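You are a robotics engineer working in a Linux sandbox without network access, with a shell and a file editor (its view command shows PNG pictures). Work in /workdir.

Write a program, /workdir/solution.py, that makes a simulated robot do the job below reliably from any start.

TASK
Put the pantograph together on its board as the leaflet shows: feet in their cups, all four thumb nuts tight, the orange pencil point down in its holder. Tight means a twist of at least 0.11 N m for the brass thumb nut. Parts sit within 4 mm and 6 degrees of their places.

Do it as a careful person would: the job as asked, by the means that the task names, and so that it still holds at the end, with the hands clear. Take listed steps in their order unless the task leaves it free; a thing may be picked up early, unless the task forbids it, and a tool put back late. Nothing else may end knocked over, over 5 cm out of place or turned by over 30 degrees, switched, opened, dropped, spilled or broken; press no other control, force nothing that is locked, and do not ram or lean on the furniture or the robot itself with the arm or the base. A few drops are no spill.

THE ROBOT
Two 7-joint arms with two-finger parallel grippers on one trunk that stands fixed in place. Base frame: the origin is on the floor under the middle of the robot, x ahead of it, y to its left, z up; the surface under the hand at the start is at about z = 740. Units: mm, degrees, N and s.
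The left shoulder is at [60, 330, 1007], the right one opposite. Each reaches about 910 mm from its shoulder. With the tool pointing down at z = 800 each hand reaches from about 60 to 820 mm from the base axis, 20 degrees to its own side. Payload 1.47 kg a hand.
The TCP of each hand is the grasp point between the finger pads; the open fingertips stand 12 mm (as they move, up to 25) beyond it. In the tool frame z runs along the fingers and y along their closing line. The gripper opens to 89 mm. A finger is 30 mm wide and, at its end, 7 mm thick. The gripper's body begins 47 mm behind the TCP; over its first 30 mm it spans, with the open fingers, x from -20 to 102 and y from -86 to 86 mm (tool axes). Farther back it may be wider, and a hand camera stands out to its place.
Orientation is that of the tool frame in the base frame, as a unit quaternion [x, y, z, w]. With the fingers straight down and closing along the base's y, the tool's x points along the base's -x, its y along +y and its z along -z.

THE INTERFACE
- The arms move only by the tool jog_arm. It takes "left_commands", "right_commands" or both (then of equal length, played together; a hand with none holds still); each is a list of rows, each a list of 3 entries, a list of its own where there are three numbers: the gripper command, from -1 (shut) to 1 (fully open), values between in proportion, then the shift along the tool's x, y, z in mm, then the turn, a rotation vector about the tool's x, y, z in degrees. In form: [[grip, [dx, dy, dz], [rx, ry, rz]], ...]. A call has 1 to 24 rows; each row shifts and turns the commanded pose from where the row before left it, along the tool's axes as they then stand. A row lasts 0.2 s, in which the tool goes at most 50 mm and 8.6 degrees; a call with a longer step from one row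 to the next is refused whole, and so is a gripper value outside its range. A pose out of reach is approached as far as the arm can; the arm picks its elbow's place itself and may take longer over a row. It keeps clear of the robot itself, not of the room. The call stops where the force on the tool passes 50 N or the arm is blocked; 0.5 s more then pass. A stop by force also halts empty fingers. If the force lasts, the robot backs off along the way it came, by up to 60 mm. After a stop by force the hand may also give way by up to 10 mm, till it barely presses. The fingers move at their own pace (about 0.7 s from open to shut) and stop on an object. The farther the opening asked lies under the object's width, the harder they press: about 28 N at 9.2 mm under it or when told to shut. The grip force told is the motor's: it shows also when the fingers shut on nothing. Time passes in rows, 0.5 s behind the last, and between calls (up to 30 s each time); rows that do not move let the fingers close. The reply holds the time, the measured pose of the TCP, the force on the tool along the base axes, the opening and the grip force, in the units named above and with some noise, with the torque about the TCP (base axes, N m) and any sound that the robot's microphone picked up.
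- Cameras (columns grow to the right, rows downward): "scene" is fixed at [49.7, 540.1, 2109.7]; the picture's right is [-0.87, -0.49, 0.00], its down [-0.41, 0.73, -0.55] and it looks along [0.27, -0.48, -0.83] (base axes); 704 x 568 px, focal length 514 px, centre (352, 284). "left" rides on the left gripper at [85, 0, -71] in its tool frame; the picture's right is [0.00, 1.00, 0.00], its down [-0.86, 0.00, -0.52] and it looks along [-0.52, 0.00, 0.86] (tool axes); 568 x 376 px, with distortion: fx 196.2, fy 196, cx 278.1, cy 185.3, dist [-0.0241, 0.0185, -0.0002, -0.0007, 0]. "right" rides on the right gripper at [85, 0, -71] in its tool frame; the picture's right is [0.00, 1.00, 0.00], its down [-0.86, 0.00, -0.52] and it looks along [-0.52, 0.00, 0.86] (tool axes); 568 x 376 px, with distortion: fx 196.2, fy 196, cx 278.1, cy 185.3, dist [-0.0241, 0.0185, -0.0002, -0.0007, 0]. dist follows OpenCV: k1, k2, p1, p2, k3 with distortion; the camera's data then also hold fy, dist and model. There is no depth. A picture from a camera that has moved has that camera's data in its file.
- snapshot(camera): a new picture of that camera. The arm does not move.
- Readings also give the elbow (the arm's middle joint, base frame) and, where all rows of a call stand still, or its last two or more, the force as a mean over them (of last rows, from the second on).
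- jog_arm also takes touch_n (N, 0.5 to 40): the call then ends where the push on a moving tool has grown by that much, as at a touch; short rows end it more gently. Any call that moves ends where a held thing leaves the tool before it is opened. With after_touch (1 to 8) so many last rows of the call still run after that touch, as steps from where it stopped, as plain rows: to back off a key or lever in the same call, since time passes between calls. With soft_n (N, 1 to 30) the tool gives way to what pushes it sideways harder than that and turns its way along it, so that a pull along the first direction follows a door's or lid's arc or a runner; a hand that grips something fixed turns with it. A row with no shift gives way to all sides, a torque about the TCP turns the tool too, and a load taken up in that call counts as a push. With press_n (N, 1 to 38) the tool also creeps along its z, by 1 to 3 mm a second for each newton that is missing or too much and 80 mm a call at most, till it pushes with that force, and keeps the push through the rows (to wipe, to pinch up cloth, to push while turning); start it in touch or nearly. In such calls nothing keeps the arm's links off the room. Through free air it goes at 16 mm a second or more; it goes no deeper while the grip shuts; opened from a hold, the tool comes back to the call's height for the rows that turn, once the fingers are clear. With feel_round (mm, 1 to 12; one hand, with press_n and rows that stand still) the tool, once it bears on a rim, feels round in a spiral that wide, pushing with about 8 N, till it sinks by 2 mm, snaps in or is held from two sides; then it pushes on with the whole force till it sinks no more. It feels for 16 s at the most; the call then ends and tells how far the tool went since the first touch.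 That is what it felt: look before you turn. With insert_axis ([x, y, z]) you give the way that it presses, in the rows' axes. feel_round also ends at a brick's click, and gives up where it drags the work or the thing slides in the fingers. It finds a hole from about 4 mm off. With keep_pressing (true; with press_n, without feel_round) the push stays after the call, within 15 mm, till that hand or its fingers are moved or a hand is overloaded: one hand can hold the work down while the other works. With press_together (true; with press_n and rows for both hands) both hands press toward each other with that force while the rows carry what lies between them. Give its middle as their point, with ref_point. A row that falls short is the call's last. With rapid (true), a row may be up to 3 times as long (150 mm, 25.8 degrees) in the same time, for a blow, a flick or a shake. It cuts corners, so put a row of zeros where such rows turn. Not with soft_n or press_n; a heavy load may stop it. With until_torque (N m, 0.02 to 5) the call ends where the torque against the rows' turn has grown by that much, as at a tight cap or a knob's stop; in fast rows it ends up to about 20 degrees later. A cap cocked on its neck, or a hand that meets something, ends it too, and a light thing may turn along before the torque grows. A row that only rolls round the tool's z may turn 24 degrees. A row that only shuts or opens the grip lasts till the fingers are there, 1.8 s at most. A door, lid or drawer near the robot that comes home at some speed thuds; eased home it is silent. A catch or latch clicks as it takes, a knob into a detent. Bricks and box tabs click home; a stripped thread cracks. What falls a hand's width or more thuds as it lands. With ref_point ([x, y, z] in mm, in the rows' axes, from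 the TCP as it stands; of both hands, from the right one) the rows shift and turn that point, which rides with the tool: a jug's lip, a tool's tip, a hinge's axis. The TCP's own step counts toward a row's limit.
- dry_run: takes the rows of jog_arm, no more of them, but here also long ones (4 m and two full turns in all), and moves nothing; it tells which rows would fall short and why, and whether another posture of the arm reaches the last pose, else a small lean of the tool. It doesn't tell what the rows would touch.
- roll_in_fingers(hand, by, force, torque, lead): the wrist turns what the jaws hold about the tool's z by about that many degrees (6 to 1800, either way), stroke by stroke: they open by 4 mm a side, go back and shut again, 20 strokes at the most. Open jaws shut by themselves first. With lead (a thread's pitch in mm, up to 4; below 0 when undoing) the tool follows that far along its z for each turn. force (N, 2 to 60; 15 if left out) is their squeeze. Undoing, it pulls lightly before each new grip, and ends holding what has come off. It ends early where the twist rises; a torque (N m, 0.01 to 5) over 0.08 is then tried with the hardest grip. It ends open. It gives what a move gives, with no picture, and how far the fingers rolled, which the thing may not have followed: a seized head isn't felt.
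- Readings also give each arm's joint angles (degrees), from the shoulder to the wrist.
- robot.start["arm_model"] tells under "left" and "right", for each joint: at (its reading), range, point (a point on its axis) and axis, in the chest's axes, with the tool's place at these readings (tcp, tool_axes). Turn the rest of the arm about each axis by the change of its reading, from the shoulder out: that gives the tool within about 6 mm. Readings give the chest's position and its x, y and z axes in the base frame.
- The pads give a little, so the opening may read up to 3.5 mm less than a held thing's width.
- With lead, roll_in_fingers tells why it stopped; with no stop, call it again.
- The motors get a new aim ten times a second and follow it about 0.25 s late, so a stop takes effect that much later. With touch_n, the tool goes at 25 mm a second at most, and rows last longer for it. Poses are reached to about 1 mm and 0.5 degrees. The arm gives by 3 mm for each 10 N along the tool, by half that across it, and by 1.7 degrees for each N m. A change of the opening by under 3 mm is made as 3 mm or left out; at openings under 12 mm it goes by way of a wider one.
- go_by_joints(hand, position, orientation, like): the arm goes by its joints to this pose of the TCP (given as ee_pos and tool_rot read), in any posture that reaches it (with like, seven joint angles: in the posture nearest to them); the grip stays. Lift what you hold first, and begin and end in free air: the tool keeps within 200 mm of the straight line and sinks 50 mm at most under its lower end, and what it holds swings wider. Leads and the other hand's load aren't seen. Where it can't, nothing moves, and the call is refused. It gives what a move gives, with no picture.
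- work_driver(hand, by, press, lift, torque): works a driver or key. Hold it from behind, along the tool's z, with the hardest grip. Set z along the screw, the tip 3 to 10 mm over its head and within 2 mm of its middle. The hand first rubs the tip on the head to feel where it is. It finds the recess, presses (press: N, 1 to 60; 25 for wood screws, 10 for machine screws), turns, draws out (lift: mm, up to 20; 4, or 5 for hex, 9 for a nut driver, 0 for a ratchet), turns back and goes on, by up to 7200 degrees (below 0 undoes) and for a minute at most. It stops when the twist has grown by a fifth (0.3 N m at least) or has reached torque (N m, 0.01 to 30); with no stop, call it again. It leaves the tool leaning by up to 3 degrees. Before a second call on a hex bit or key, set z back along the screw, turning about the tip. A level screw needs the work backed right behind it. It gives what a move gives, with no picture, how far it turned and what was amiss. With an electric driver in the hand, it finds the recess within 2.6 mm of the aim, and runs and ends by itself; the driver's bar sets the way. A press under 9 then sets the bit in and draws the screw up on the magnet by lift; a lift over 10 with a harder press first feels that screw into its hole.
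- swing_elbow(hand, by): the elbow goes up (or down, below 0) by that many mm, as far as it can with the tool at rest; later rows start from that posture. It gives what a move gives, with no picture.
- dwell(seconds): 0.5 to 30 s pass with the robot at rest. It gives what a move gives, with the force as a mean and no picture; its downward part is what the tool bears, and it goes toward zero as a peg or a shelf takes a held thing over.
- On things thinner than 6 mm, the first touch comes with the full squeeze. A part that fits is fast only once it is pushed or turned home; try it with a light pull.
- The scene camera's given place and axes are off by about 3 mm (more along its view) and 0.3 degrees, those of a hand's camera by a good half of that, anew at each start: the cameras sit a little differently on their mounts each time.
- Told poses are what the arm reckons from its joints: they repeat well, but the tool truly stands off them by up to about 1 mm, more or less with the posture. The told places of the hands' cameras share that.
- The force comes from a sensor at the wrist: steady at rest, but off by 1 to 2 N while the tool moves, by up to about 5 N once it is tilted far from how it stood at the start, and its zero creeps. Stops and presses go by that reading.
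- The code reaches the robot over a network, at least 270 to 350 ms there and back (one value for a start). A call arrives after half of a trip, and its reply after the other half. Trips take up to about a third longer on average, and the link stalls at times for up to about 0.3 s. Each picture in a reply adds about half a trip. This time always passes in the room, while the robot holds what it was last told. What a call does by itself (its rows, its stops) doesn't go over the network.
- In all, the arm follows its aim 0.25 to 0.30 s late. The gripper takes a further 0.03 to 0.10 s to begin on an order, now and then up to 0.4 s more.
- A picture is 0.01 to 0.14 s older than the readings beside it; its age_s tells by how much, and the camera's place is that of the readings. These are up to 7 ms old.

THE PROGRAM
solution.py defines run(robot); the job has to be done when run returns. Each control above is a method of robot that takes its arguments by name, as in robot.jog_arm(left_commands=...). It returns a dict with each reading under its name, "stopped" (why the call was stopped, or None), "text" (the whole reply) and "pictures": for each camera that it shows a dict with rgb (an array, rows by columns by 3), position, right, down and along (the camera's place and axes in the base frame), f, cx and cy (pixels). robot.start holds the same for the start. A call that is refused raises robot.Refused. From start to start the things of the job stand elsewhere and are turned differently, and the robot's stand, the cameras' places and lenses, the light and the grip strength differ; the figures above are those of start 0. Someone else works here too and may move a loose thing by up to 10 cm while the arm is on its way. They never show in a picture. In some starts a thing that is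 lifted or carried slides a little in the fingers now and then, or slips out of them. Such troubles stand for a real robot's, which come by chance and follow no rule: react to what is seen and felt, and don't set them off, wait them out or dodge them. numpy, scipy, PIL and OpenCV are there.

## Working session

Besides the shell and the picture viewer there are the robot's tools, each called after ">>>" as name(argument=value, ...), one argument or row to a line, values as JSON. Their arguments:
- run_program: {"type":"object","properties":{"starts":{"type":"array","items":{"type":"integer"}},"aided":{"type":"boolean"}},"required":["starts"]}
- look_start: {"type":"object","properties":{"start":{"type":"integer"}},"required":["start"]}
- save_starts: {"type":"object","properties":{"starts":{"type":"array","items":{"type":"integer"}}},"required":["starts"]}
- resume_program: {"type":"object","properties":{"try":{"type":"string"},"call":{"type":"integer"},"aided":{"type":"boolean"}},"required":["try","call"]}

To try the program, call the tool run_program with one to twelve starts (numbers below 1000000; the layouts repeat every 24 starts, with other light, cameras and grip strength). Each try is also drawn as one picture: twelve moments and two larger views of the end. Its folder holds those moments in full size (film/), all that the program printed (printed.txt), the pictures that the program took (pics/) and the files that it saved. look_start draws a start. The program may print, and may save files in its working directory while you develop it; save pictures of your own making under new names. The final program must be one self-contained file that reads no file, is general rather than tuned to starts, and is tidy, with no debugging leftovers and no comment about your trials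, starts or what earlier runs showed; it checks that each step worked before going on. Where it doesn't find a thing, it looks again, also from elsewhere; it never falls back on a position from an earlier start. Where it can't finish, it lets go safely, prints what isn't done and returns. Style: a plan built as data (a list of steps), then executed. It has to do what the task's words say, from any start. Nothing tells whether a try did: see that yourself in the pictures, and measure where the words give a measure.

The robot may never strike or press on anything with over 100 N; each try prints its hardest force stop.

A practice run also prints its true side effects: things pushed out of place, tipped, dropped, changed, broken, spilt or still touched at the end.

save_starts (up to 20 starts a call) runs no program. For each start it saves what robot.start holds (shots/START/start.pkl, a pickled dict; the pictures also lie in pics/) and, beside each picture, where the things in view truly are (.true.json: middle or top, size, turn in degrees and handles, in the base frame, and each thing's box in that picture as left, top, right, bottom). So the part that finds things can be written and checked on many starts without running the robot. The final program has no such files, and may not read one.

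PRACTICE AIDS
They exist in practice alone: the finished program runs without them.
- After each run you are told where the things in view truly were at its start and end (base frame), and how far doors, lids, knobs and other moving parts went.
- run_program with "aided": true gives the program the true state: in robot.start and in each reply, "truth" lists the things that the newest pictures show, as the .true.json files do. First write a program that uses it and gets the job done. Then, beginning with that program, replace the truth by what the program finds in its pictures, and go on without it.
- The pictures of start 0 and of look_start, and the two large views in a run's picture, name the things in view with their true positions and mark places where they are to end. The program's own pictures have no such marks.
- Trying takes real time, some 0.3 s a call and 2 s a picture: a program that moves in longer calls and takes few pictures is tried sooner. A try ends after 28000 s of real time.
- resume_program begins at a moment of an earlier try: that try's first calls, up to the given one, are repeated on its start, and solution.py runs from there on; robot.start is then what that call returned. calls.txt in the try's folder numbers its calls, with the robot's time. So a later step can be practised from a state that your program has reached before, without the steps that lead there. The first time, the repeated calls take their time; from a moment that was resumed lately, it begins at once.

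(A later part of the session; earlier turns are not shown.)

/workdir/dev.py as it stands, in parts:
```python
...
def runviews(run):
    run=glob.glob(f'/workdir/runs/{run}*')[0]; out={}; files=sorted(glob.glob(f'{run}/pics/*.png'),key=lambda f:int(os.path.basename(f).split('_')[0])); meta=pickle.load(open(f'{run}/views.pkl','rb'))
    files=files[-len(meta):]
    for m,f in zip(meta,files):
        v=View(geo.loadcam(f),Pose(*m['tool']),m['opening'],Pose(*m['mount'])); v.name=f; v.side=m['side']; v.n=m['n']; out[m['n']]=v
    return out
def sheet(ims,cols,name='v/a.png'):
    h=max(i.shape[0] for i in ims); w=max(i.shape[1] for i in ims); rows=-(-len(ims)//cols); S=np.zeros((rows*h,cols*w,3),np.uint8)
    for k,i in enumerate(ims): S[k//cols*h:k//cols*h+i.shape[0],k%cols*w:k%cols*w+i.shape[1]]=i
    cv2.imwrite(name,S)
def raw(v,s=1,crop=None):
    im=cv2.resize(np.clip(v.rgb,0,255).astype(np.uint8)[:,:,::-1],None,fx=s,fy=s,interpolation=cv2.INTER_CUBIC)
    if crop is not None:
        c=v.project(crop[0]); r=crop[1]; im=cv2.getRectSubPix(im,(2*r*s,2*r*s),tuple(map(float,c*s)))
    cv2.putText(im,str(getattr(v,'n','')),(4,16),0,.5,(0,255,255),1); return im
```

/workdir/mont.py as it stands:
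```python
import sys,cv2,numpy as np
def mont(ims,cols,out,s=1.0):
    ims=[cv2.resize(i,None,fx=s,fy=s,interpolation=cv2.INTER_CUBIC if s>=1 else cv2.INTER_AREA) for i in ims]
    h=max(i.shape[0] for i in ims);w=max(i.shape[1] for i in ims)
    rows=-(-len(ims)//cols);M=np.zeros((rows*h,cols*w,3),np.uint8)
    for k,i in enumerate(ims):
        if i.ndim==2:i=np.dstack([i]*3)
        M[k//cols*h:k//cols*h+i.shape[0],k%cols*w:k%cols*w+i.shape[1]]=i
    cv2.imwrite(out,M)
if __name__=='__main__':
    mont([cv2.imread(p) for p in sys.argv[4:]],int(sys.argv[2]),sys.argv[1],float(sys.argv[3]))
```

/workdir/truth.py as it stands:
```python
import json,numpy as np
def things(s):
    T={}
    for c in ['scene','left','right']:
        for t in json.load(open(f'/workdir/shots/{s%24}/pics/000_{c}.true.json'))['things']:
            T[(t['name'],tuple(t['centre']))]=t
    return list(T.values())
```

```bash
cd /workdir && cat src/20_view.py src/30_find.py; cat dev.py
```

```text
# ---------------------------------------------------------------- pictures

def ramp(value, low, high):
    return np.clip((value - low) / (high - low), 0.0, 1.0).astype(np.float32)


def tone_map(rgb, tone):
    """For each pixel, how much it looks like that material, from 0 to 1."""
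    r, g, b = np.moveaxis(cv2.GaussianBlur(rgb, (0, 0), 0.7), -1, 0)
    if tone == "red":
        return ramp((r - g - abs(g - b)) / (r + 15), 0.05, 0.55)
    if tone == "green":
        return ramp((g - np.maximum(r, b)) / (g + 15), 0.05, 0.35)
    if tone == "blue":
        return ramp((b - np.maximum(r, g)) / (b + 15), 0.2, 0.42)
    if tone in ("brass", "yellow"):
        gold = ramp((g - b - 2 * np.maximum(0, g - 1.1 * r) - 2 * np.maximum(0, 0.55 * r - g)) / (g + 12), 0.28, 0.55)
        return gold if tone == "brass" else gold * ramp((g - b) / (r + 3), 0.55, 0.7)
    if tone == "reddish":
        return ramp((r - g) / (r + 5), 0.25, 0.45)
    if tone == "orange":
        return ramp((r - g) / (r + 5), 0.35, 0.52) * ramp((g - b) / (r + 5), 0.08, 0.2)
    if tone == "wood":
        return ramp((r - b) / (r + 15), 0.08, 0.22)
    brightest = np.maximum(np.maximum(r, g), b)
    around = cv2.blur(cv2.dilate(brightest, np.ones((25, 25), np.uint8)), (25, 25))
    dark = 1.0 - ramp(brightest / (around + 1.0), 0.22, 0.55)
    if tone == "black":
        return dark
    colour = (brightest - np.minimum(np.minimum(r, g), b)) / (brightest + 15)
    return (1.0 - dark) * (1.0 - ramp(colour, 0.1, 0.2))


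def within(hull, pixels):
    sides = np.roll(hull, -1, 0) - hull
    cross = sides[:, 0] * (pixels[:, 1:] - hull[:, 1]) - sides[:, 1] * (pixels[:, :1] - hull[:, 0])
    return np.all(cross >= 0, 1) | np.all(cross <= 0, 1)


class View:
    """One picture of a hand camera, with the place it was taken from."""

    def __init__(self, picture, tool, opening, mount=Pose()):
        rgb = np.asarray(picture["rgb"], np.float32)
        grey = np.median(rgb[-18:-3, 230:330].reshape(-1, 3), 0) + 1.0
        self.rgb = rgb * (grey[1] / grey)
        axes = np.array([picture["right"], picture["down"], picture["along"]], float).T
        self.pose = Pose(picture["position"], Rotation.from_matrix(axes).as_matrix()) @ mount
        self.focal = np.array([picture["f"], picture.get("fy", picture["f"])], float)
        self.centre = np.array([picture["cx"], picture["cy"]], float)
        self.dist = np.array(picture.get("dist", np.zeros(5)), float)
        self.tool, self.tones = tool, {}
        self.free = np.zeros(rgb.shape[:2], np.float32)
        self.free[3:-3, 3:-3] = 1.0
        y, tip = opening / 2.0, finger_tip(opening)
        link = np.vstack([box((-15, 15), (y, y + 18), (tip - 42,)), box((-15, 15), (y, y + 58), (-52,))])
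        for corners in [box(*spans) for spans in finger_boxes(opening)] + [link]:
            self.cover(tool(corners))
            self.cover(tool(corners * [1, -1, 1]))
        self.cover(tool(box((-20, 20), (-62, 62), (-44, -68))))

    def normalised(self, points, pose=None):
        pose = pose or self.pose
        q = (np.asarray(points, float) - pose.p) @ pose.R
        return q[..., :2] / np.maximum(q[..., 2:], 1.0)

    def project(self, points, pose=None):
        n = self.normalised(points, pose)
        x, y = n[..., 0], n[..., 1]
        k1, k2, p1, p2, k3 = self.dist
        r2 = np.minimum(x * x + y * y, 3.6)
        gain = 1.0 + r2 * (k1 + r2 * (k2 + r2 * k3))
        near = np.clip(n, -2.0, 2.0)
        across = 2 * near[..., 0] * near[..., 1]
        u = x * gain + p1 * across + p2 * (r2 + 2 * near[..., 0] ** 2)
        v = y * gain + p2 * across + p1 * (r2 + 2 * near[..., 1] ** 2)
        return np.clip(np.stack([u, v], -1) * self.focal + self.centre, -9000.0, 9000.0)

    def sample(self, pixels, image):
        pixels = np.asarray(pixels, np.float32)
        return cv2.remap(image, pixels[..., 0], pixels[..., 1], cv2.INTER_LINEAR)

    def at(self, points, image):
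        return self.sample(self.project(points)[None], image)[0]

    def tone(self, name):
        if name not in self.tones:
            self.tones[name] = tone_map(self.rgb, name)
        return self.tones[name]

    def paint(self, image, points, value, margin=0):
        hull = cv2.convexHull(np.round(self.project(points)).astype(np.int32))
        cv2.fillConvexPoly(image, hull, value)
        if margin:
            cv2.polylines(image, [hull], True, value, 2 * margin)

    def cover(self, points, margin=3):
        """Leaves out the part of the picture that these points span."""
        self.paint(self.free, points, 0.0, margin)

    def without(self, things):
        """The picture with these things left out."""
        view = copy.copy(self)
        view.free = self.free.copy()
        for thing in things:
            for piece in thing.kind.solids if thing.pose else ():
                view.cover(thing.pose(piece.points), 2)
        return view

    def from_tool(self):
        """The picture as placed in the tool's frame."""
        view = copy.copy(self)
        view.pose = self.tool.inverse() @ self.pose
        return view

    def silhouette(self, points):
        """Points all round the outline of a convex piece."""
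        order = cv2.convexHull(self.normalised(points).astype(np.float32) * 200, returnPoints=False)[:, 0]
        corners = points[np.append(order, order[0])]
        way = np.append(0.0, np.cumsum(np.linalg.norm(np.diff(self.project(corners), axis=0), axis=1)))
        count = int(np.clip(way[-1] / 2.0, 16, 300))
        marks = np.arange(count) * way[-1] / count
        return np.stack([np.interp(marks, way, corners[:, k]) for k in range(3)], 1)

    def outlines(self, kind, pose):
        """For each piece, the visible points of its outline, their pixels and their outward directions."""
        eye = pose.inverse()(self.pose.p)
        hulls = [(other, cv2.convexHull(self.project(pose(other.points)).astype(np.float32))[:, 0]) for other in kind.solids]
        for piece in kind.fitted:
            if piece.hole:
                points = piece.points[:32]
                middle = points.mean(0)
                if np.sign(middle[2]) * unit(eye - middle)[2] < 0.4:
                    continue
                wall_seen = np.sum((points - middle) * (eye - points), 1) < 0
                points = pose(np.where(wall_seen[:, None], piece.points[-32:], points))
            else:
                points = self.silhouette(pose(piece.points))
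            pixels = self.project(points)
            normals = unit(np.roll(pixels, -1, 0) - np.roll(pixels, 1, 0) + 1e-9)[:, ::-1] * [1.0, -1.0]
            normals *= np.sign(np.sum(normals * (pixels - pixels.mean(0))))
            seen = self.sample(pixels[None], self.free)[0] > 0.99
            if piece.tone == "brass" and abs(unit(eye)[2]) > 0.89:      # seen this flat, its wall mirrors the ground
                seen &= abs(pose.inverse()(points)[:, 2] - (piece.high if eye[2] > 0 else piece.low)) < 1.2
            for other, hull in hulls if seen.sum() >= 4 else ():
                in_front = (eye[2] > piece.high <= other.low + 0.01) or (eye[2] < piece.low >= other.high - 0.01)
                if other is not piece and (in_front or other.tone == piece.tone and not piece.hole):
                    seen &= ~within(hull, pixels + 1.5 * normals)
            if seen.sum() >= 4:
                yield piece, points[seen], pixels[seen], normals[seen]

    def edges(self, piece, ground, pixels, normals, reach):
        """Where along the normals the picture shows a piece's edge, in pixels, and how clearly."""
        steps = np.arange(-reach - 3.0, reach + 3.01, 0.5)
        lines = pixels[:, None] + steps[None, :, None] * normals[:, None]
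        colour = self.sample(lines, self.rgb)
        if piece.tone == "other":
            usual = self.sample(lines[:, -4:], self.tone(ground)) > 0.5
            usual = np.median(colour[:, -4:][usual] if usual.any() else colour[:, -1], 0)
            tone = ramp(np.linalg.norm(colour - usual, axis=-1) / (np.linalg.norm(usual) + 15), 0.12, 0.45)
        else:
            tone = self.sample(lines, self.tone(piece.tone))
        fall = (tone[:, 3:-9] - tone[:, 9:-3]) * self.sample(lines, self.free)[:, 9:-3]
        best = np.argmax(fall * (1.0 - 0.3 * (steps[6:-6] / reach) ** 2), 1)
        rows = np.arange(len(best))
        mix = np.array([[1.0, 0.5, 0.2], [-1.0, 0.5, 0.2], [0.0, -1.0, 0.2]], np.float32)
        offset = steps[6:-6][best]
        for _ in range(2):
            across = offset[:, None] + np.arange(-2.5, 2.51, 0.5)
            window = self.sample(pixels[:, None] + across[..., None] * normals[:, None], self.rgb) @ mix
            outside = window[:, -2:].mean(1)
            contrast = window[:, :2].mean(1) - outside
            share = np.einsum("nsc,nc->ns", window - outside[:, None], contrast) / (np.sum(contrast ** 2, 1)[:, None] + 1.0)
            offset = offset + np.clip(0.5 * np.clip(share[:, 1:-1], 0.0, 1.0).sum(1) - 2.25, -0.8, 0.8)
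        return pixels + normals * offset[:, None], np.clip(fall[rows, best], 0.0, 1.0)


def nudged(pose, change):
    return pose @ Pose(change[:3], turn(change[3:6]))


def fit(kind, pose, views, slack, reaches=(6, 4, 2, 1.5), mount=None):
    """Lays a model's outlines on the pictures; gives the pose and the share of them that is borne out.

    `slack` is how far each of the six freedoms may be expected to be off, in the thing's own axes.
    With `mount`, the slack of the camera on its mount, that is fitted too and given as a third result.
    """
    slack = np.concatenate([slack, np.full(6, 1e-4) if mount is None else mount, [0.25]]).astype(float)
    free = np.flatnonzero(slack > 1e-3)
    change, support = np.zeros(13), 0.0
    cameras = [view.pose for view in views]
    for reach in reaches:
        now = nudged(pose, change)
        found = []
        for view, camera in zip(views, cameras):
            parts = [(now.inverse()(points), normals, *view.edges(piece, kind.tone, pixels, normals, reach),
                      np.full(len(points), float(not piece.hole and piece.tone != "other")))
                     for piece, points, pixels, normals in view.outlines(kind, now)]
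            if parts:
                found.append((view, camera, *map(np.concatenate, zip(*parts))))
        if not found:
            break
        strength = np.concatenate([item[5] for item in found])
        weight = np.where(strength > 0.25, strength, 0.0)

        def misses(change):
            placed, seat = nudged(pose, change), nudged(Pose(), change[6:12])
            return np.concatenate([np.sum((view.project(placed(points), camera @ seat) - goal) * normals, 1) + swells * change[12]
                                   for view, camera, points, normals, goal, _, swells in found])

        miss = misses(change)
        slope = np.stack([(misses(change + np.eye(13)[i] * 0.02) - miss) / 0.02 for i in free], 1)
        step = np.zeros(len(free))
        for scale in np.geomspace(reach, max(0.5, reach / 4.0), 5):
            trust = weight / (1.0 + ((miss + slope @ step) / scale) ** 2) ** 2
            prior = 1.0 / slack[free] ** 2
            step = -np.linalg.solve(slope.T * trust @ slope + np.diag(prior), slope.T * trust @ miss + prior * change[free])
        change[free] += step
        support = float(np.mean(np.minimum(1.0, 1.5 * weight) * np.exp(-(misses(change) / 1.2) ** 2)))
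        support *= min(1.0, len(weight) / 24.0)
        for view, camera in zip(views, cameras):
            view.pose = nudged(camera, change[6:12])
    if mount is None:
        return nudged(pose, change), support
    return nudged(pose, change), support, nudged(Pose(), change[6:12])


# ---------------------------------------------------------------- finding things

CELL = 3.0
FIELD = np.stack(np.meshgrid(np.arange(430.0, 1030.0, CELL), np.arange(-640.0, 680.0, CELL)), -1)
PATCH = np.stack(np.meshgrid(np.arange(-40.0, 41.0), np.arange(-40.0, 41.0), [0.0]), -1)[:, :, 0]


def disc(size):
    return cv2.getStructuringElement(cv2.MORPH_ELLIPSE, (size, size))


def seen_from_above(view, image, z):
    """A picture's values laid out on the level plane at that height, and where they are known."""
    pixels = view.project(np.dstack([FIELD, np.full(FIELD.shape[:2], z)]))
    free = view.sample(pixels, view.free)
    return view.sample(pixels, image) * free, free


def best_rectangles(evidence, length, width, rim, step):
    """For each yaw, the place where a rectangle of that size stands out most; best first."""
    half = int(math.hypot(length, width) / 2 / CELL + rim / CELL) + 1
    offsets = np.stack(np.meshgrid(*[np.arange(-half, half + 1) * CELL] * 2), -1)
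    found = []
    for yaw in np.arange(0.0, 180.0, step):
        along, across = abs(offsets @ heading(yaw)[:2]), abs(offsets @ heading(yaw + 90)[:2])
        inside = (along < length / 2) & (across < width / 2)
        around = (along < length / 2 + rim) & (across < width / 2 + rim) & ~inside
        kernel = (inside / inside.sum() - 0.7 * around / around.sum()).astype(np.float32)
        _, score, _, (col, row) = cv2.minMaxLoc(cv2.filter2D(evidence, -1, kernel, borderType=cv2.BORDER_CONSTANT))
        found.append((score, FIELD[row, col], yaw))
    return sorted(found, key=lambda item: -item[0])


def merged(views, tone, z):
    layers = [seen_from_above(view, view.tone(tone), z) for view in views]
    return sum(layer[0] for layer in layers) / np.maximum(sum(layer[1] for layer in layers), 0.5)


def likeness(views, points, tone):
    """How much the pictures show that tone at these points, where they show them."""
    free = np.array([view.at(points, view.free) for view in views])
    values = np.array([view.at(points, view.tone(tone)) for view in views])
    return float((free * values).sum() / (free.sum() + 0.2 * len(points)))


def find_board(views):
    white = merged(views, "white", BOARD_TOP)
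    _, (x, y), yaw = best_rectangles(white, 380.0, 250.0, 12.0, 2.0)[0]
    tries = []
    for way in (yaw, yaw + 180.0):
        pose, _ = fit(SHEET, flat(x, y, BOARD_TOP, way), views, (9, 9, 0, 0, 0, 3), (8, 4, 2))
        tries.append(fit(BOARD, pose, views, (3, 3, 0, 0, 0, 1), (4, 2, 1.5)))
    pose, support = max(tries, key=lambda item: item[1])
    return pose if support > 0.3 else None


def find_trays(views, board):
    """The wooden side boards left and right of the board."""
    wood = merged(views, "wood", TRAY_TOP) * (FIELD[..., 0] > 500.0)
    trays = []
    for kind, sign in ((STAND_TRAY, 1.0), (RACK_TRAY, -1.0)):
        _, (x, y), yaw = best_rectangles(wood * (sign * (FIELD[..., 1] - board.p[1]) > 0), 280.0, 180.0, 12.0, 2.0)[0]
        trays.append(Thing(kind, fit(kind, flat(x, y, TRAY_TOP, wrap(2 * yaw) / 2), views, (6, 6, 0, 0, 0, 2), (5, 3, 2))[0]))
    return trays


def find_backdrop(views, board):
    """Heights over the field: the table, a little less past its edges, and the leaflet leaning back behind the board."""
    local = abs(board.inverse()(np.dstack([FIELD, np.zeros(FIELD.shape[:2])])))
    outside = np.maximum(local[..., 0] - 190.0, local[..., 1] - 125.0)
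    colour = np.dstack([sum(seen_from_above(view, view.rgb[..., k].copy(), TABLE)[0] for view in views) for k in range(3)])
    hue = colour / (colour.sum(-1, keepdims=True) + 1.0)
    usual = np.median(hue[(outside > 6.0) & (outside < 30.0)], 0)
    table = cv2.morphologyEx((np.linalg.norm(hue - usual, axis=-1) < 0.035).astype(np.uint8), cv2.MORPH_OPEN, disc(7))
    cv2.fillConvexPoly(table, cv2.convexHull(cv2.findNonZero(table | (outside < 0.0))), 1)
    paper = (merged(views, "white", TABLE) > 0.5) & (outside > 15.0) & (FIELD[..., 0] > board.p[0] + 100.0)
    behind = np.cumsum(np.maximum.accumulate(cv2.morphologyEx(paper.astype(np.uint8), cv2.MORPH_OPEN, disc(5)), 1), 1) * CELL
    return (TABLE - 1.0 + table + np.minimum(3.0 * behind, 270.0)).astype(np.float32)


def on_ray(view, point, z):
    return view.pose.p + (point - view.pose.p) * (z - view.pose.p[2]) / (point[2] - view.pose.p[2])


def dark_parts_shown(kind, pose, views):
    """How dark the pictures are where a bar's feet or pencil holder would show beside its body."""
    total = count = 0.0
    for view in views:
        region = np.zeros_like(view.free)
        for piece in kind.solids:
            if piece.tone == "black":
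                view.paint(region, pose(piece.points), 1.0)
        view.paint(region, pose(kind.fitted[0].points), 0.0, 1)
        region *= view.free
        total, count = total + (region * view.tone("black")).sum(), count + region.sum()
    return total / (count + 10.0)


def best_fit(kind, guesses, views, slack, bonus=lambda pose: 0.0):
    """The best of several guesses at a thing's pose, refined, and how well the pictures bear it out."""
    tries = [(0.0, guess, 0.0) for guess in guesses]
    for keep, reaches in ((len(tries), (6, 4)), (4, (4, 3, 2, 1.5))):
        fits = [fit(kind, pose, views, slack, reaches) for _, pose, _ in tries[:keep]]
        tries = sorted(((support + bonus(pose), pose, support) for pose, support in fits), key=lambda item: -item[0])
    return tries[0][1:]


def showing(views, point, count):
    """The nearest few pictures that show a point."""
    views = [view for view in views if view.at([point], view.free)[0] > 0.5]
    return sorted(views, key=lambda view: np.linalg.norm(view.pose.p - point))[:count]


def find_rod(views, tone, half, width):
    """The pose, x along it, of a long thing of that tone that lies about level."""
    line = np.linspace(-half + 6, half - 6, 24)[:, None] * [1.0, 0.0, 0.0]
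    sightings = [(0.15, None)]
    for view in views:
        evidence, _ = seen_from_above(view, view.tone(tone), 765.0)
        if evidence.sum() > width * half / 30.0:
            _, (x, y), yaw = best_rectangles(evidence, 2.0 * half, width, 12.0, 3.0)[0]
            for z in np.arange(TABLE + 4.0, TABLE + 48.0, 4.0):
                pose = Pose(on_ray(view, np.array([x, y, 765.0]), z), turn(UP * yaw))
                sightings.append((likeness(views, pose(line), tone), pose))
    pose = max(sightings, key=lambda item: item[0])[1]
    if pose is None:
        return None
    shifts = np.arange(-half - 80.0, half + 81.0, 2.0)
    line = pose(shifts[:, None] * [1.0, 0.0, 0.0])
    shown = np.array([view.at(line, view.free) > 0.9 for view in views])
    values = np.where(shown, [view.at(line, view.tone(tone)) for view in views], 0.0)
    evidence = (values.max(0) + values.sum(0) / np.maximum(shown.sum(0), 1) - 0.6) * shown.any(0)
    return pose @ Pose([shifts[np.argmax(np.convolve(evidence, np.ones(round(half) + 1), "same"))], 0.0, 0.0])


def find_bar(kind, views):
    pose = find_rod(views, kind.tone, kind.half, 18.0)
    if pose is None:
        return None
    views = showing(views, pose.p, 4)
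    turns = [(0.0, 0.0)] if kind is YELLOW else [(way, roll) for way in (0, 180) for roll in (0, 100, -100, 180)]
    shifts = (0.0, 10.0, 20.0) if kind is BLUE else (0.0,)
    guesses = [pose @ spun(UP * way) @ Pose([shift, 0, 0], turn([roll, 0, 0])) for way, roll in turns for shift in shifts]
    pose, support = best_fit(kind, guesses, views, (8, 6, 6, 4, 5, 4),
                             lambda pose: 0.5 * dark_parts_shown(kind, pose, views) + 0.05 * pose.R[2, 2])
    return pose if support > 0.3 else None


def find_pencil(views):
    """The pencil's pose: its point, with z toward the blunt end."""
    standing = np.min([merged(views, "orange", z) for z in (808.0, 824.0, 840.0)], 0)
    _, score, _, (col, row) = cv2.minMaxLoc(cv2.GaussianBlur(standing, (0, 0), 1.0))
    if score > 0.15:
        guesses = [Pose((*FIELD[row, col], TRAY_TOP))]
    else:
        lying = find_rod(views, "orange", 46.0, 10.0)
        if lying is None:
            return None
        guesses = [lying @ Pose(R=turn([0, way, 0])) @ Pose(-60.0 * UP) for way in (90.0, -90.0)]
    pose, support = best_fit(PENCIL, guesses, showing(views, guesses[0](80.0 * UP), 4), (4, 4, 2, 3, 3, 0))
    return pose if support > 0.3 else None


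def nut_spots(views):
    """Places that look like a thumb nut, clearest first."""
    total = weight = 0.0
    for view in views:
        pixels = view.project(np.dstack([FIELD, np.full(FIELD.shape[:2], TABLE + 15.0)]))
        seen = view.sample(pixels, view.free) / (1.0 + np.sum((FIELD - view.pose.p[:2]) ** 2, -1) / 200.0 ** 2) ** 2
        total, weight = total + seen * view.sample(pixels, view.tone("brass")), weight + seen
    brass = (total / (weight + 0.05)).astype(np.float32)
    score = cv2.GaussianBlur(brass, (0, 0), 2.0) - 0.7 * cv2.GaussianBlur(brass, (0, 0), 7.0)
    spots = []
    while len(spots) < 8:
        _, best, _, (col, row) = cv2.minMaxLoc(score)
        if best < 0.15:
            break
        spots.append(np.array([*FIELD[row, col], TABLE + 15.0]))
        cv2.circle(score, (col, row), 6, 0.0, -1)
    return spots


def find_nut(views, spot):
    """The pose of the nut near a spot, from close pictures; z points away from its collar."""
    rays = []
    for view in views:
        region = np.zeros_like(view.free)
        view.paint(region, spot + lathe((17, -10), (17, 10)), 1.0)
        weight = view.sample(view.project(spot + PATCH), view.tone("brass") * view.free * region)
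        if weight.sum() > 60.0:
            way = unit(spot + np.tensordot(weight, PATCH, 2) / weight.sum() - view.pose.p)
            rays.append((np.eye(3) - np.outer(way, way), view.pose.p))
    if len(rays) < 2:
        return None
    middle = np.linalg.solve(sum(across for across, _ in rays) + 0.02 * np.eye(3),
                             sum(across @ eye for across, eye in rays) + 0.02 * spot)
    turns = [np.zeros(3), heading(0) * 180.0] + [heading(way) * tilt for tilt in (30, 60, 90, 130) for way in range(0, 360, 45)]
    pose, support = best_fit(NUT, [Pose(middle, turn(vector)) for vector in turns], views, (4, 4, 4, 12, 12, 0))
    return pose if support > 0.4 else None
import glob,json,os,sys,time
exec(''.join(open(f).read() for f in sorted(glob.glob('/workdir/src/[0-4]*.py'))))
import geo
from truth import things
from mont import mont
NOM=Pose(CAMERA_IN_TOOL,np.array([[0,1,0],[-.8558,0,-.5173],[-.5173,0,.8558]]).T)
def loadview(p,opening=89):
    c=geo.loadcam(p); cam=Pose(c['position'],Rotation.from_matrix(np.array([c['right'],c['down'],c['along']]).T).as_matrix())
    v=View(c,cam@NOM.inverse(),opening); v.name=p; v.side='left' if 'left' in p else 'right'; return v
def dataset(run):
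    f=sorted(glob.glob(f'{run}/pics/*.png'))[3:]; p=f'{run}/shots.json'
    if os.path.exists(p): tags=[t[0] for t in json.load(open(p))]
    else: tags=['survey' if geo.loadcam(q)['position'][2]>1030 else '?' for q in f]
    out=[]
    for t,q in zip(tags,f): v=loadview(q); v.tag=t; out.append(v)
    return out
def draw(v,items,s=3,crop=None,edges=True):
    im=cv2.resize(np.clip(v.rgb*(0.6+0.4*v.free[...,None]),0,255).astype(np.uint8)[:,:,::-1],None,fx=s,fy=s,interpolation=cv2.INTER_CUBIC)
    for kind,pose in items:
        for pc,P,px,N in v.outlines(kind,pose):
            for q in px: cv2.circle(im,tuple(np.round((q+.5)*s-.5).astype(int).tolist()),1 if s>3 else 0,(255,0,255),-1)
            if edges:
                for q,w in zip(*v.edges(pc,kind.tone,px,N,2)):
                    if w>.25: cv2.circle(im,tuple(np.round((q+.5)*s-.5).astype(int).tolist()),1 if s>3 else 0,(255,255,0),-1)
    if crop is not None:
        c=v.project(crop[0]); r=crop[1]; im=cv2.getRectSubPix(im,(2*r*s,2*r*s),tuple(map(float,c*s)))
    return im
np.set_printoptions(precision=2,suppress=True,linewidth=200)
RUNS=sorted(glob.glob('/workdir/runs/00[78]_start*'))
def calibrated(run):
    s=int(run.split('start')[1]); V=dataset(run); t=[t for t in things(s) if t['name']=='pantograph board'][0]; B=flat(*t['centre'][:2],752,t['yaw'])
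    for side in('left','right'): B,_,_=fit(BOARD,B,[v for v in V if v.side==side],(2,2,0,0,0,.5),(5,3,2,1.5),mount=(1.5,1.5,2,.2,.2,.2))
    return s,V,B
def truepose(s,k):
    t=[t for t in things(s) if t['name'].split()[0]==k.name.split()[0]][0]
    return flat(*t['centre'],t['yaw'])@Pose([0,0,-{RED:2,GREEN:2,BLUE:-3,YELLOW:0}[k]])
def truescene(s):
    T=things(s); D={}
    for t in T: D.setdefault(t['name'].split()[0],[]).append(t)
    b=D['pantograph'][0] if D['pantograph'][0]['name'].endswith('board') else D['pantograph'][1]
    S=dict(board=Thing(BOARD,flat(*b['centre'][:2],752,b['yaw'])))
    for k in (RED,GREEN,BLUE,YELLOW):
        p=truepose(s,k); t=D[k.name.split()[0]][0]
        if t['tilt']>60: p=Pose(np.array(t['centre'])+[0,3,0],p.R)@spun([-t['tilt'],0,0])
        elif t['tilt']>2: p=p@spun([0,(1 if k is GREEN else -1)*t['tilt'],0])
        S[k.name.split()[0]]=Thing(k,p)
    j=D.get('jumbo',[dict(centre=[704,325,801],yaw=-101)])[0]; S['pencil']=Thing(PENCIL,Pose([*j['centre'][:2],749]))
    S['lt']=Thing(STAND_TRAY,flat(*j['centre'][:2],749,j['yaw']+90)@Pose([0,-60,0]))
    u=D.get('upper',[None])[0]; S['rt']=Thing(RACK_TRAY,flat(*u['centre'][:2],749,u['yaw']+90) if u else Pose([*S['yellow'].pose.p[:2],749],S['yellow'].pose.R))
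    for i,t in enumerate(D['brass']):
        loc=S['rt'].pose.inverse()(t['centre']); out=S['rt'].pose.R@([np.sign(loc[0]),0,0] if abs(loc[0])-140>abs(loc[1])-90 else [0,np.sign(loc[1]),0])
        S[f'n{i}']=Thing(NUT,Pose(t['centre'],turn(np.cross(UP,out)*t['tilt']))@Pose([0,0,2]))
    return S
def between(a,b,z): return flat(*((a+b)/2)[:2],z,bearing(b-a))
import pickle
def runviews(run):
    run=glob.glob(f'/workdir/runs/{run}*')[0]; out={}; files=sorted(glob.glob(f'{run}/pics/*.png'),key=lambda f:int(os.path.basename(f).split('_')[0])); meta=pickle.load(open(f'{run}/views.pkl','rb'))
    files=files[-len(meta):]
    for m,f in zip(meta,files):
        v=View(geo.loadcam(f),Pose(*m['tool']),m['opening'],Pose(*m['mount'])); v.name=f; v.side=m['side']; v.n=m['n']; out[m['n']]=v
    return out
def sheet(ims,cols,name='v/a.png'):
    h=max(i.shape[0] for i in ims); w=max(i.shape[1] for i in ims); rows=-(-len(ims)//cols); S=np.zeros((rows*h,cols*w,3),np.uint8)
    for k,i in enumerate(ims): S[k//cols*h:k//cols*h+i.shape[0],k%cols*w:k%cols*w+i.shape[1]]=i
    cv2.imwrite(name,S)
def raw(v,s=1,crop=None):
    im=cv2.resize(np.clip(v.rgb,0,255).astype(np.uint8)[:,:,::-1],None,fx=s,fy=s,interpolation=cv2.INTER_CUBIC)
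    if crop is not None:
        c=v.project(crop[0]); r=crop[1]; im=cv2.getRectSubPix(im,(2*r*s,2*r*s),tuple(map(float,c*s)))
    cv2.putText(im,str(getattr(v,'n','')),(4,16),0,.5,(0,255,255),1); return im
```

```bash
cd /workdir && awk '/STEP 1 /{f=1} f' runs/026_start22/log.txt | head -40 | cut -c1-230; echo; grep -E "find_bar green" runs/026_start22/log.txt | cut -c1-150
```

```text
[324s c136 p34] STEP 1 set the red bar in its place None 257.40
[326s c137 p34] SAVED s1
[347s c143 p36] find_bar green bar (. .) -> <[677.2 345.4 766.9] y-161.9 t0.8>
[347s c143 p36] locate green bar -> (. .)
[348s c143 p36] relay -> (0.72 left 777 <[ 530. -100.  757.] y100.0 t0.0>)
[358s c147 p37]   fit reach green bar (37) s 0.65 <[677.5 345.2 766.8] y-161.8 t0.2> d [-0.2   0.28 -0.06] [0.09 0.2  0.1 ]
[358s c147 p37]   fit reach green bar (37 37 35 36) s 0.73 <[677.4 345.3 767. ] y-162.0 t0.2> d [-0.23  0.12  0.06] [ 0.    0.15 -0.05]
[384s c158 p38]   fit in_hand green bar (38) s 0.80 <[-2.4  0.  21.9] y180.0 t169.8> d [ 0.5   0.05 -0.35] [ 0.01 -0.21  0.04]
[384s c158 p38] in_hand left green bar <[-1.9  0.  21.7] y-180.0 t170.0> (.) -> <[-2.4  0.  21.9] y180.0 t169.8>
[384s c158 p38] pick green bar left 777 <[675.9 344.9 789.2] y18.1 t170.0> (. .) -> <[-2.4  0.  21.9] y180.0 t169.8>
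[398s c161 p39]   fit in_hand green bar (39) s 0.82 <[-2.4  0.8 22.4] y179.9 t169.7> d [-0.14  0.78 -0.46] [-0.02 -0.14  0.03]
[398s c161 p39] in_hand left green bar <[-2.4  0.  21.9] y180.0 t169.8> (.) -> <[-2.4  0.8 22.4] y179.9 t169.7>
[410s c165 p39] put_down left green bar <[-2.4  0.  21.9] y180.0 t169.8> <[ 530. -100.  757.] y100.0 t0.0> 34.00 -> None
[432s c172 p41] find_bar green bar (. .) -> <[ 531.4 -100.4  758.7] y-79.9 t1.7>
[432s c172 p41] locate green bar -> (. .)
[447s c177 p42]   fit reach green bar (42) s 0.91 <[ 531.1 -100.3  758. ] y-79.9 t0.5> d [-0.11 -0.29 -0.7 ] [ 0.38 -0.3  -0.01]
[447s c177 p42]   fit reach green bar (42 42 40 41) s 0.87 <[ 531.2 -100.4  758.1] y-79.9 t0.1> d [-0.04 -0.22 -0.59] [-0.   -0.12 -0.08]
[475s c190 p43]   fit in_hand green bar (43) s 0.82 <[ 3.4  1.  20.6] y0.1 t169.6> d [-0.14 -0.97 -0.8 ] [ 0.03  0.6  -0.11]
[475s c190 p43] in_hand left green bar <[ 3.6 -0.  19.8] y0.0 t170.2> (.) -> <[ 3.4  1.  20.6] y0.1 t169.6>
[475s c190 p43] pick green bar left 708 <[530.1 -93.1 777. ] y-79.9 t170.0> (. .) -> <[ 3.4  1.  20.6] y0.1 t169.6>
[490s c196 p45]   fit in_hand green bar (44 45) s 0.82 <[ 3.4  0.7 20.5] y0.2 t169.6> d [0.05 0.23 0.12] [-0.05  0.01 -0.06]
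[490s c196 p45] in_hand left green bar <[ 3.4  1.  20.6] y0.1 t169.6> (. .) -> <[ 3.4  0.7 20.5] y0.2 t169.6>
[490s c196 p45]   fit sighted board (44 45) s 0.85 <[673.2  63.1 752.4] y-84.1 t0.0> d [ 0.31 -0.42  0.3 ] [0.   0.   0.01]
[506s c200 p45] STOP left stopped in row 4 (left hand): the force on the tool changed by as much as was asked; the commanded pose now lies on the row's line, as far along as the tool got
[510s c201 p45] STOP left stopped in row 4 (left hand): the force on the tool changed by as much as was asked; the commanded pose now lies on the row's line, as far along as the tool got
[515s c203 p46]   fit in_hand green bar (46) s 0.77 <[ 4.   0.5 19.9] y0.2 t170.0> d [0.48 0.26 0.67] [-0.02 -0.42 -0.  ]
[515s c203 p46] in_hand left green bar <[ 3.4  0.7 20.5] y0.2 t169.6> (.) -> <[ 4.   0.5 19.9] y0.2 t170.0>
[515s c203 p46] seat green bar [0. 0. 0.] 3.95 (0.67 5.09) [-0.01 -0.28  3.95] [-1.1  0.1  0.9] [ 0.02 -0.1   0.  ]
[542s c211 p46] STOP left stopped in row 5 (left hand): the force on the tool changed by as much as was asked; the commanded pose now lies on the row's line, as far along as the tool got
[547s c212 p46] STOP left stopped in row 4 (left hand): the force on the tool changed by as much as was asked; the commanded pose now lies on the row's line, as far along as the tool got
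[552s c214 p47]   fit in_hand green bar (47) s 0.77 <[ 3.7  0.8 19.6] y0.2 t169.7> d [-0.38 -0.33  0.2 ] [ 0.01  0.27 -0.03]
[552s c214 p47] in_hand left green bar <[ 4.   0.5 19.9] y0.2 t170.0> (.) -> <[ 3.7  0.8 19.6] y0.2 t169.7>
[552s c214 p47] seat green bar [1.3 0.  0. ] 3.87 (1.36 4.27) [ 0.27 -0.2   3.87] [-0.9  0.2  1.3] [ 0.04 -0.08 -0.01]
[579s c222 p47] STOP left stopped in row 5 (left hand): the force on the tool changed by as much as was asked; the commanded pose now lies on the row's line, as far along as the tool got
[583s c223 p47] STOP left stopped in row 4 (left hand): the force on the tool changed by as much as was asked; the commanded pose now lies on the row's line, as far along as the tool got
[587s c225 p48]   fit in_hand green bar (48) s 0.77 <[ 4.2  0.8 19.4] y0.2 t169.9> d [ 0.42 -0.02  0.31] [ 0.01 -0.22 -0.02]
[587s c225 p48] in_hand left green bar <[ 3.7  0.8 19.6] y0.2 t169.7> (.) -> <[ 4.2  0.8 19.4] y0.2 t169.9>
[587s c225 p48] seat green bar [-1.3  0.   0. ] 4.51 (0.18 5.26) [ 0.64 -0.33  4.51] [-1.  -0.1  1.3] [ 0.06 -0.09  0.  ]
[614s c233 p48] STOP left stopped in row 5 (left hand): the force on the tool changed by as much as was asked; the commanded pose now lies on the row's line, as far along as the tool got
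[619s c234 p48] STOP left stopped in row 3 (left hand): the force on the tool changed by as much as was asked; the commanded pose now lies on the row's line, as far along as the tool got

[179s c88 p25] find_bar green bar [..] -> <[677.6 345.5 767.2] y-161.8 t0.3>
[347s c143 p36] find_bar green bar (. .) -> <[677.2 345.4 766.9] y-161.9 t0.8>
[432s c172 p41] find_bar green bar (. .) -> <[ 531.4 -100.4  758.7] y-79.9 t1.7>
[827s c302 p56] find_bar green bar (. .) -> <[654.4  41.  771.1] y144.5 t2.3>
[899s c328 p61] find_bar green bar (. .) -> <[ 532.4 -100.9  758.9] y-80.3 t0.9>
[1356s c464 p76] find_bar green bar (. .) -> <[654.9  40.7 771.5] y144.0 t2.3>
[1443s c493 p81] find_bar green bar (. .) -> <[530.7 -99.7 758.2] y-80.4 t0.3>
[1869s c630 p96] find_bar green bar (. .) -> <[654.2  40.4 771.7] y-36.1 t2.8>
[2277s c757 p111] find_bar green bar (. .) -> <[655.3  40.9 771.7] y-36.3 t2.9>
[2522s c890 p126] find_bar green bar (. .) -> <[654.1  41.  771.7] y-35.6 t2.6>
[2716s c1022 p141] find_bar green bar (. .) -> <[654.9  40.4 771.5] y-36.2 t2.9>
```

```bash
cd /workdir && awk '/STEP 4 /{f=1} f' runs/026_start19/log.txt | head -60 | cut -c1-200
```

```text
[883s c337 p68] STEP 4 set the yellow bar in its place None 606.60
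[885s c338 p68] SAVED s4
[913s c349 p71] nut_spots (. . .) -> ([ 724. -388.  755.] [ 568. -328.  755.])
[913s c349 p71] find_nut (. . .) [ 724. -388.  755.] -> <[ 723.2 -387.9  760. ] y-0.5 t0.7>
[913s c349 p71]   fit resting thumb nut (69 70 71) s 0.62 <[ 723.2 -387.8  759. ] y0.0 t0.0> d [-0.02  0.12  0.  ] [0. 0. 0.]
[913s c349 p71] locate thumb nut -> (. . .)
[922s c353 p72]   fit reach thumb nut (72) s 0.94 <[ 723.1 -388.2  758.9] y-75.0 t0.0> d [ 0.31 -0.25 -0.09] [0.03 0.   0.  ]
[922s c353 p72]   fit reach thumb nut (72 72 69 70 71) s 0.80 <[ 723.2 -388.1  759.8] y-75.0 t0.0> d [ 0.27 -0.12  0.78] [0. 0. 0.]
[942s c361 p73]   fit in_hand thumb nut (73) s 0.66 <[-8.   0.2 18.1] y-0.0 t154.9> d [ 0.16 -0.2  -0.2 ] [-0.   0.2  0. ]
[942s c361 p73] in_hand right thumb nut <[-8.1  0.  17.9] y-0.0 t155.1> (.) -> <[-8.   0.2 18.1] y-0.0 t154.9>
[942s c361 p73] pick thumb nut right 1138 <[ 723.1 -387.4  778.8] y-75.0 t155.0> (. . .) -> <[-8.   0.2 18.1] y-0.0 t154.9>
[964s c367 p75]   fit in_hand thumb nut (74 75) s 0.62 <[-8.2  0.1 17. ] y-0.0 t155.2> d [-0.62  0.13  0.93] [ 0.   -0.22 -0.  ]
[965s c367 p75] in_hand right thumb nut <[-8.   0.2 18.1] y-0.0 t154.9> (. .) -> <[-8.2  0.1 17. ] y-0.0 t155.2>
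[965s c367 p75]   fit board_shift pantograph (74 75) s 0.71 <[686.2 -32.6 752.2] y175.6 t0.0> d [0.21 0.57 0.17] [0.   0.   0.08]
[965s c367 p75] shift [-0.22 -0.43 -0.  ]
[1001s c375 p75] STOP right stopped in row 6 (right hand): the force on the tool changed by as much as was asked; the commanded pose now lies on the row's line, as far along as the tool got
[1009s c376 p75] STOP right stopped in row 4 (right hand): the force on the tool changed by as much as was asked; the commanded pose now lies on the row's line, as far along as the tool got
[1009s c376 p75] insert [0. 0. 0.] 2.32 [ 0.49 -0.02  2.32] [ 1.5  0.5 -0.8]
[1062s c384 p75] STOP right stopped in row 8 (right hand): the force on the tool changed by as much as was asked; the commanded pose now lies on the row's line, as far along as the tool got
[1069s c385 p75] STOP right stopped in row 4 (right hand): the force on the tool changed by as much as was asked; the commanded pose now lies on the row's line, as far along as the tool got
[1069s c385 p75] insert [1.2 0.  0. ] 2.32 [1.19 0.08 2.32] [ 0.9  1.  -0.8]
[1121s c393 p75] STOP right stopped in row 5 (right hand): the force on the tool changed by as much as was asked; the commanded pose now lies on the row's line, as far along as the tool got
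[1126s c394 p75] STOP right stopped in row 2 (right hand): the force on the tool changed by as much as was asked; the commanded pose now lies on the row's line, as far along as the tool got
[1126s c394 p75] insert [-1.2  0.   0. ] 4.32 [-0.71 -1.12  4.32] [ 3.8  3.2 -2.5]
[1175s c402 p75] STOP right stopped in row 5 (right hand): the force on the tool changed by as much as was asked; the commanded pose now lies on the row's line, as far along as the tool got
[1182s c403 p75] STOP right stopped in row 5 (right hand): the force on the tool changed by as much as was asked; the commanded pose now lies on the row's line, as far along as the tool got
[1182s c403 p75] insert [0.  1.2 0. ] 3.52 [0.59 0.58 3.52] [ 3.8  0.3 -2.2]
[1234s c411 p75] STOP right stopped in row 6 (right hand): the force on the tool changed by as much as was asked; the commanded pose now lies on the row's line, as far along as the tool got
[1240s c412 p75] STOP right stopped in row 4 (right hand): the force on the tool changed by as much as was asked; the commanded pose now lies on the row's line, as far along as the tool got
[1240s c412 p75] insert [-0.  -1.2  0. ] 4.12 [-0.01 -1.62  4.12] [ 3.1  4.  -1.2]
[1293s c420 p75] STOP right stopped in row 9 (right hand): the force on the tool changed by as much as was asked; the commanded pose now lies on the row's line, as far along as the tool got
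[1299s c421 p75] STOP right stopped in row 4 (right hand): the force on the tool changed by as much as was asked; the commanded pose now lies on the row's line, as far along as the tool got
[1305s c422 p75] STOP right stopped in row 4 (right hand): the force on the tool changed by as much as was asked; the commanded pose now lies on the row's line, as far along as the tool got
[1305s c422 p75] insert [1.27 1.27 0.  ] 2.42 [1.79 1.88 2.42] [ 1.   0.3 -1. ]
[1356s c430 p75] STOP right stopped in row 5 (right hand): the force on the tool changed by as much as was asked; the commanded pose now lies on the row's line, as far along as the tool got
[1363s c431 p75] STOP right stopped in row 4 (right hand): the force on the tool changed by as much as was asked; the commanded pose now lies on the row's line, as far along as the tool got
[1369s c432 p75] STOP right stopped in row 4 (right hand): the force on the tool changed by as much as was asked; the commanded pose now lies on the row's line, as far along as the tool got
[1369s c432 p75] insert [-1.27 -1.27  0.  ] 4.92 [-1.61 -2.62  4.92] [ 4.   3.9 -2.6]
[1424s c440 p75] STOP right stopped in row 6 (right hand): the force on the tool changed by as much as was asked; the commanded pose now lies on the row's line, as far along as the tool got
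[1429s c441 p75] STOP right stopped in row 3 (right hand): the force on the tool changed by as much as was asked; the commanded pose now lies on the row's line, as far along as the tool got
[1429s c441 p75] insert [-1.27  1.27  0.  ] 4.42 [-0.61  1.68  4.42] [ 1.3  0.2 -1.2]
[1480s c449 p75] STOP right stopped in row 8 (right hand): the force on the tool changed by as much as was asked; the commanded pose now lies on the row's line, as far along as the tool got
[1487s c450 p75] STOP right stopped in row 4 (right hand): the force on the tool changed by as much as was asked; the commanded pose now lies on the row's line, as far along as the tool got
[1487s c450 p75] insert [ 1.27 -1.27  0.  ] 2.42 [ 1.29 -1.02  2.42] [ 0.7  1.3 -0.7]
[1541s c458 p75] STOP right stopped in row 9 (right hand): the force on the tool changed by as much as was asked; the commanded pose now lies on the row's line, as far along as the tool got
[1548s c459 p75] STOP right stopped in row 4 (right hand): the force on the tool changed by as much as was asked; the commanded pose now lies on the row's line, as far along as the tool got
[1548s c459 p75] insert [0. 0. 0.] 2.52 [ 0.09 -0.52  2.52] [ 2.   0.8 -0.3]
[1554s c460 p75] RETRY set a nut on the red bar's middle stud the nut does not go onto its stud
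[1562s c461 p75] STOP right stopped in row 4 (right hand): the force on the tool changed by as much as was asked; the commanded pose now lies on the row's line, as far along as the tool got
[1596s c473 p78] nut_spots (. . .) -> ([934. -82. 755.])
[1596s c473 p78] locate TROUBLE the thumb nut is not to be found
[1596s c473 p78] RETRY set a nut on the red bar's middle stud the thumb nut is not to be found
[1628s c485 p81] nut_spots (. . .) -> ([ 535. -364.  755.])
[1629s c485 p81] find_nut (. . .) [ 535. -364.  755.] -> <[ 532.8 -364.9  753. ] y179.5 t95.7>
[1629s c485 p81] locate thumb nut -> (. . .)
[1632s c485 p81] relay -> (14.10 right 1464 <[589.7 -99.4 763.8] y120.0 t20.0>)
[1645s c489 p82]   fit reach thumb nut (82) s 0.79 <[ 532.9 -364.4  752.1] y70.0 t95.6> d [ 1.02 -0.24 -0.02] [ 0.04 -0.13 -0.  ]
[1645s c489 p82]   fit reach thumb nut (82 82 79 80 81) s 0.77 <[ 532.8 -364.7  752.8] y69.5 t95.7> d [ 0.23 -0.17  0.09] [0. 0. 0.]
[1674s c502 p83]   fit in_hand thumb nut (83) s 0.66 <[-7.3  0.3 24.3] y2.6 t95.2> d [ 0.4  -0.26  0.75] [ 0. -0.  0.]
[1674s c502 p83] in_hand right thumb nut <[-8.1  0.  23.9] y2.6 t95.2> (.) -> <[-7.3  0.3 24.3] y2.6 t95.2>
```

```bash
cd /workdir && cat > t15.py <<'E'
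from dev import *
V=runviews('026_start22')
sheet([raw(V[n],3,(np.array(p,float),100)) for n,p in ((40,[531,-100,758]),(41,[531,-100,758]),(42,[531,-100,758]),(95,[654,41,771]),(96,[654,41,771]),(97,[654,41,771]))],3)
E
python3 t15.py
```

```text
(no output)
```

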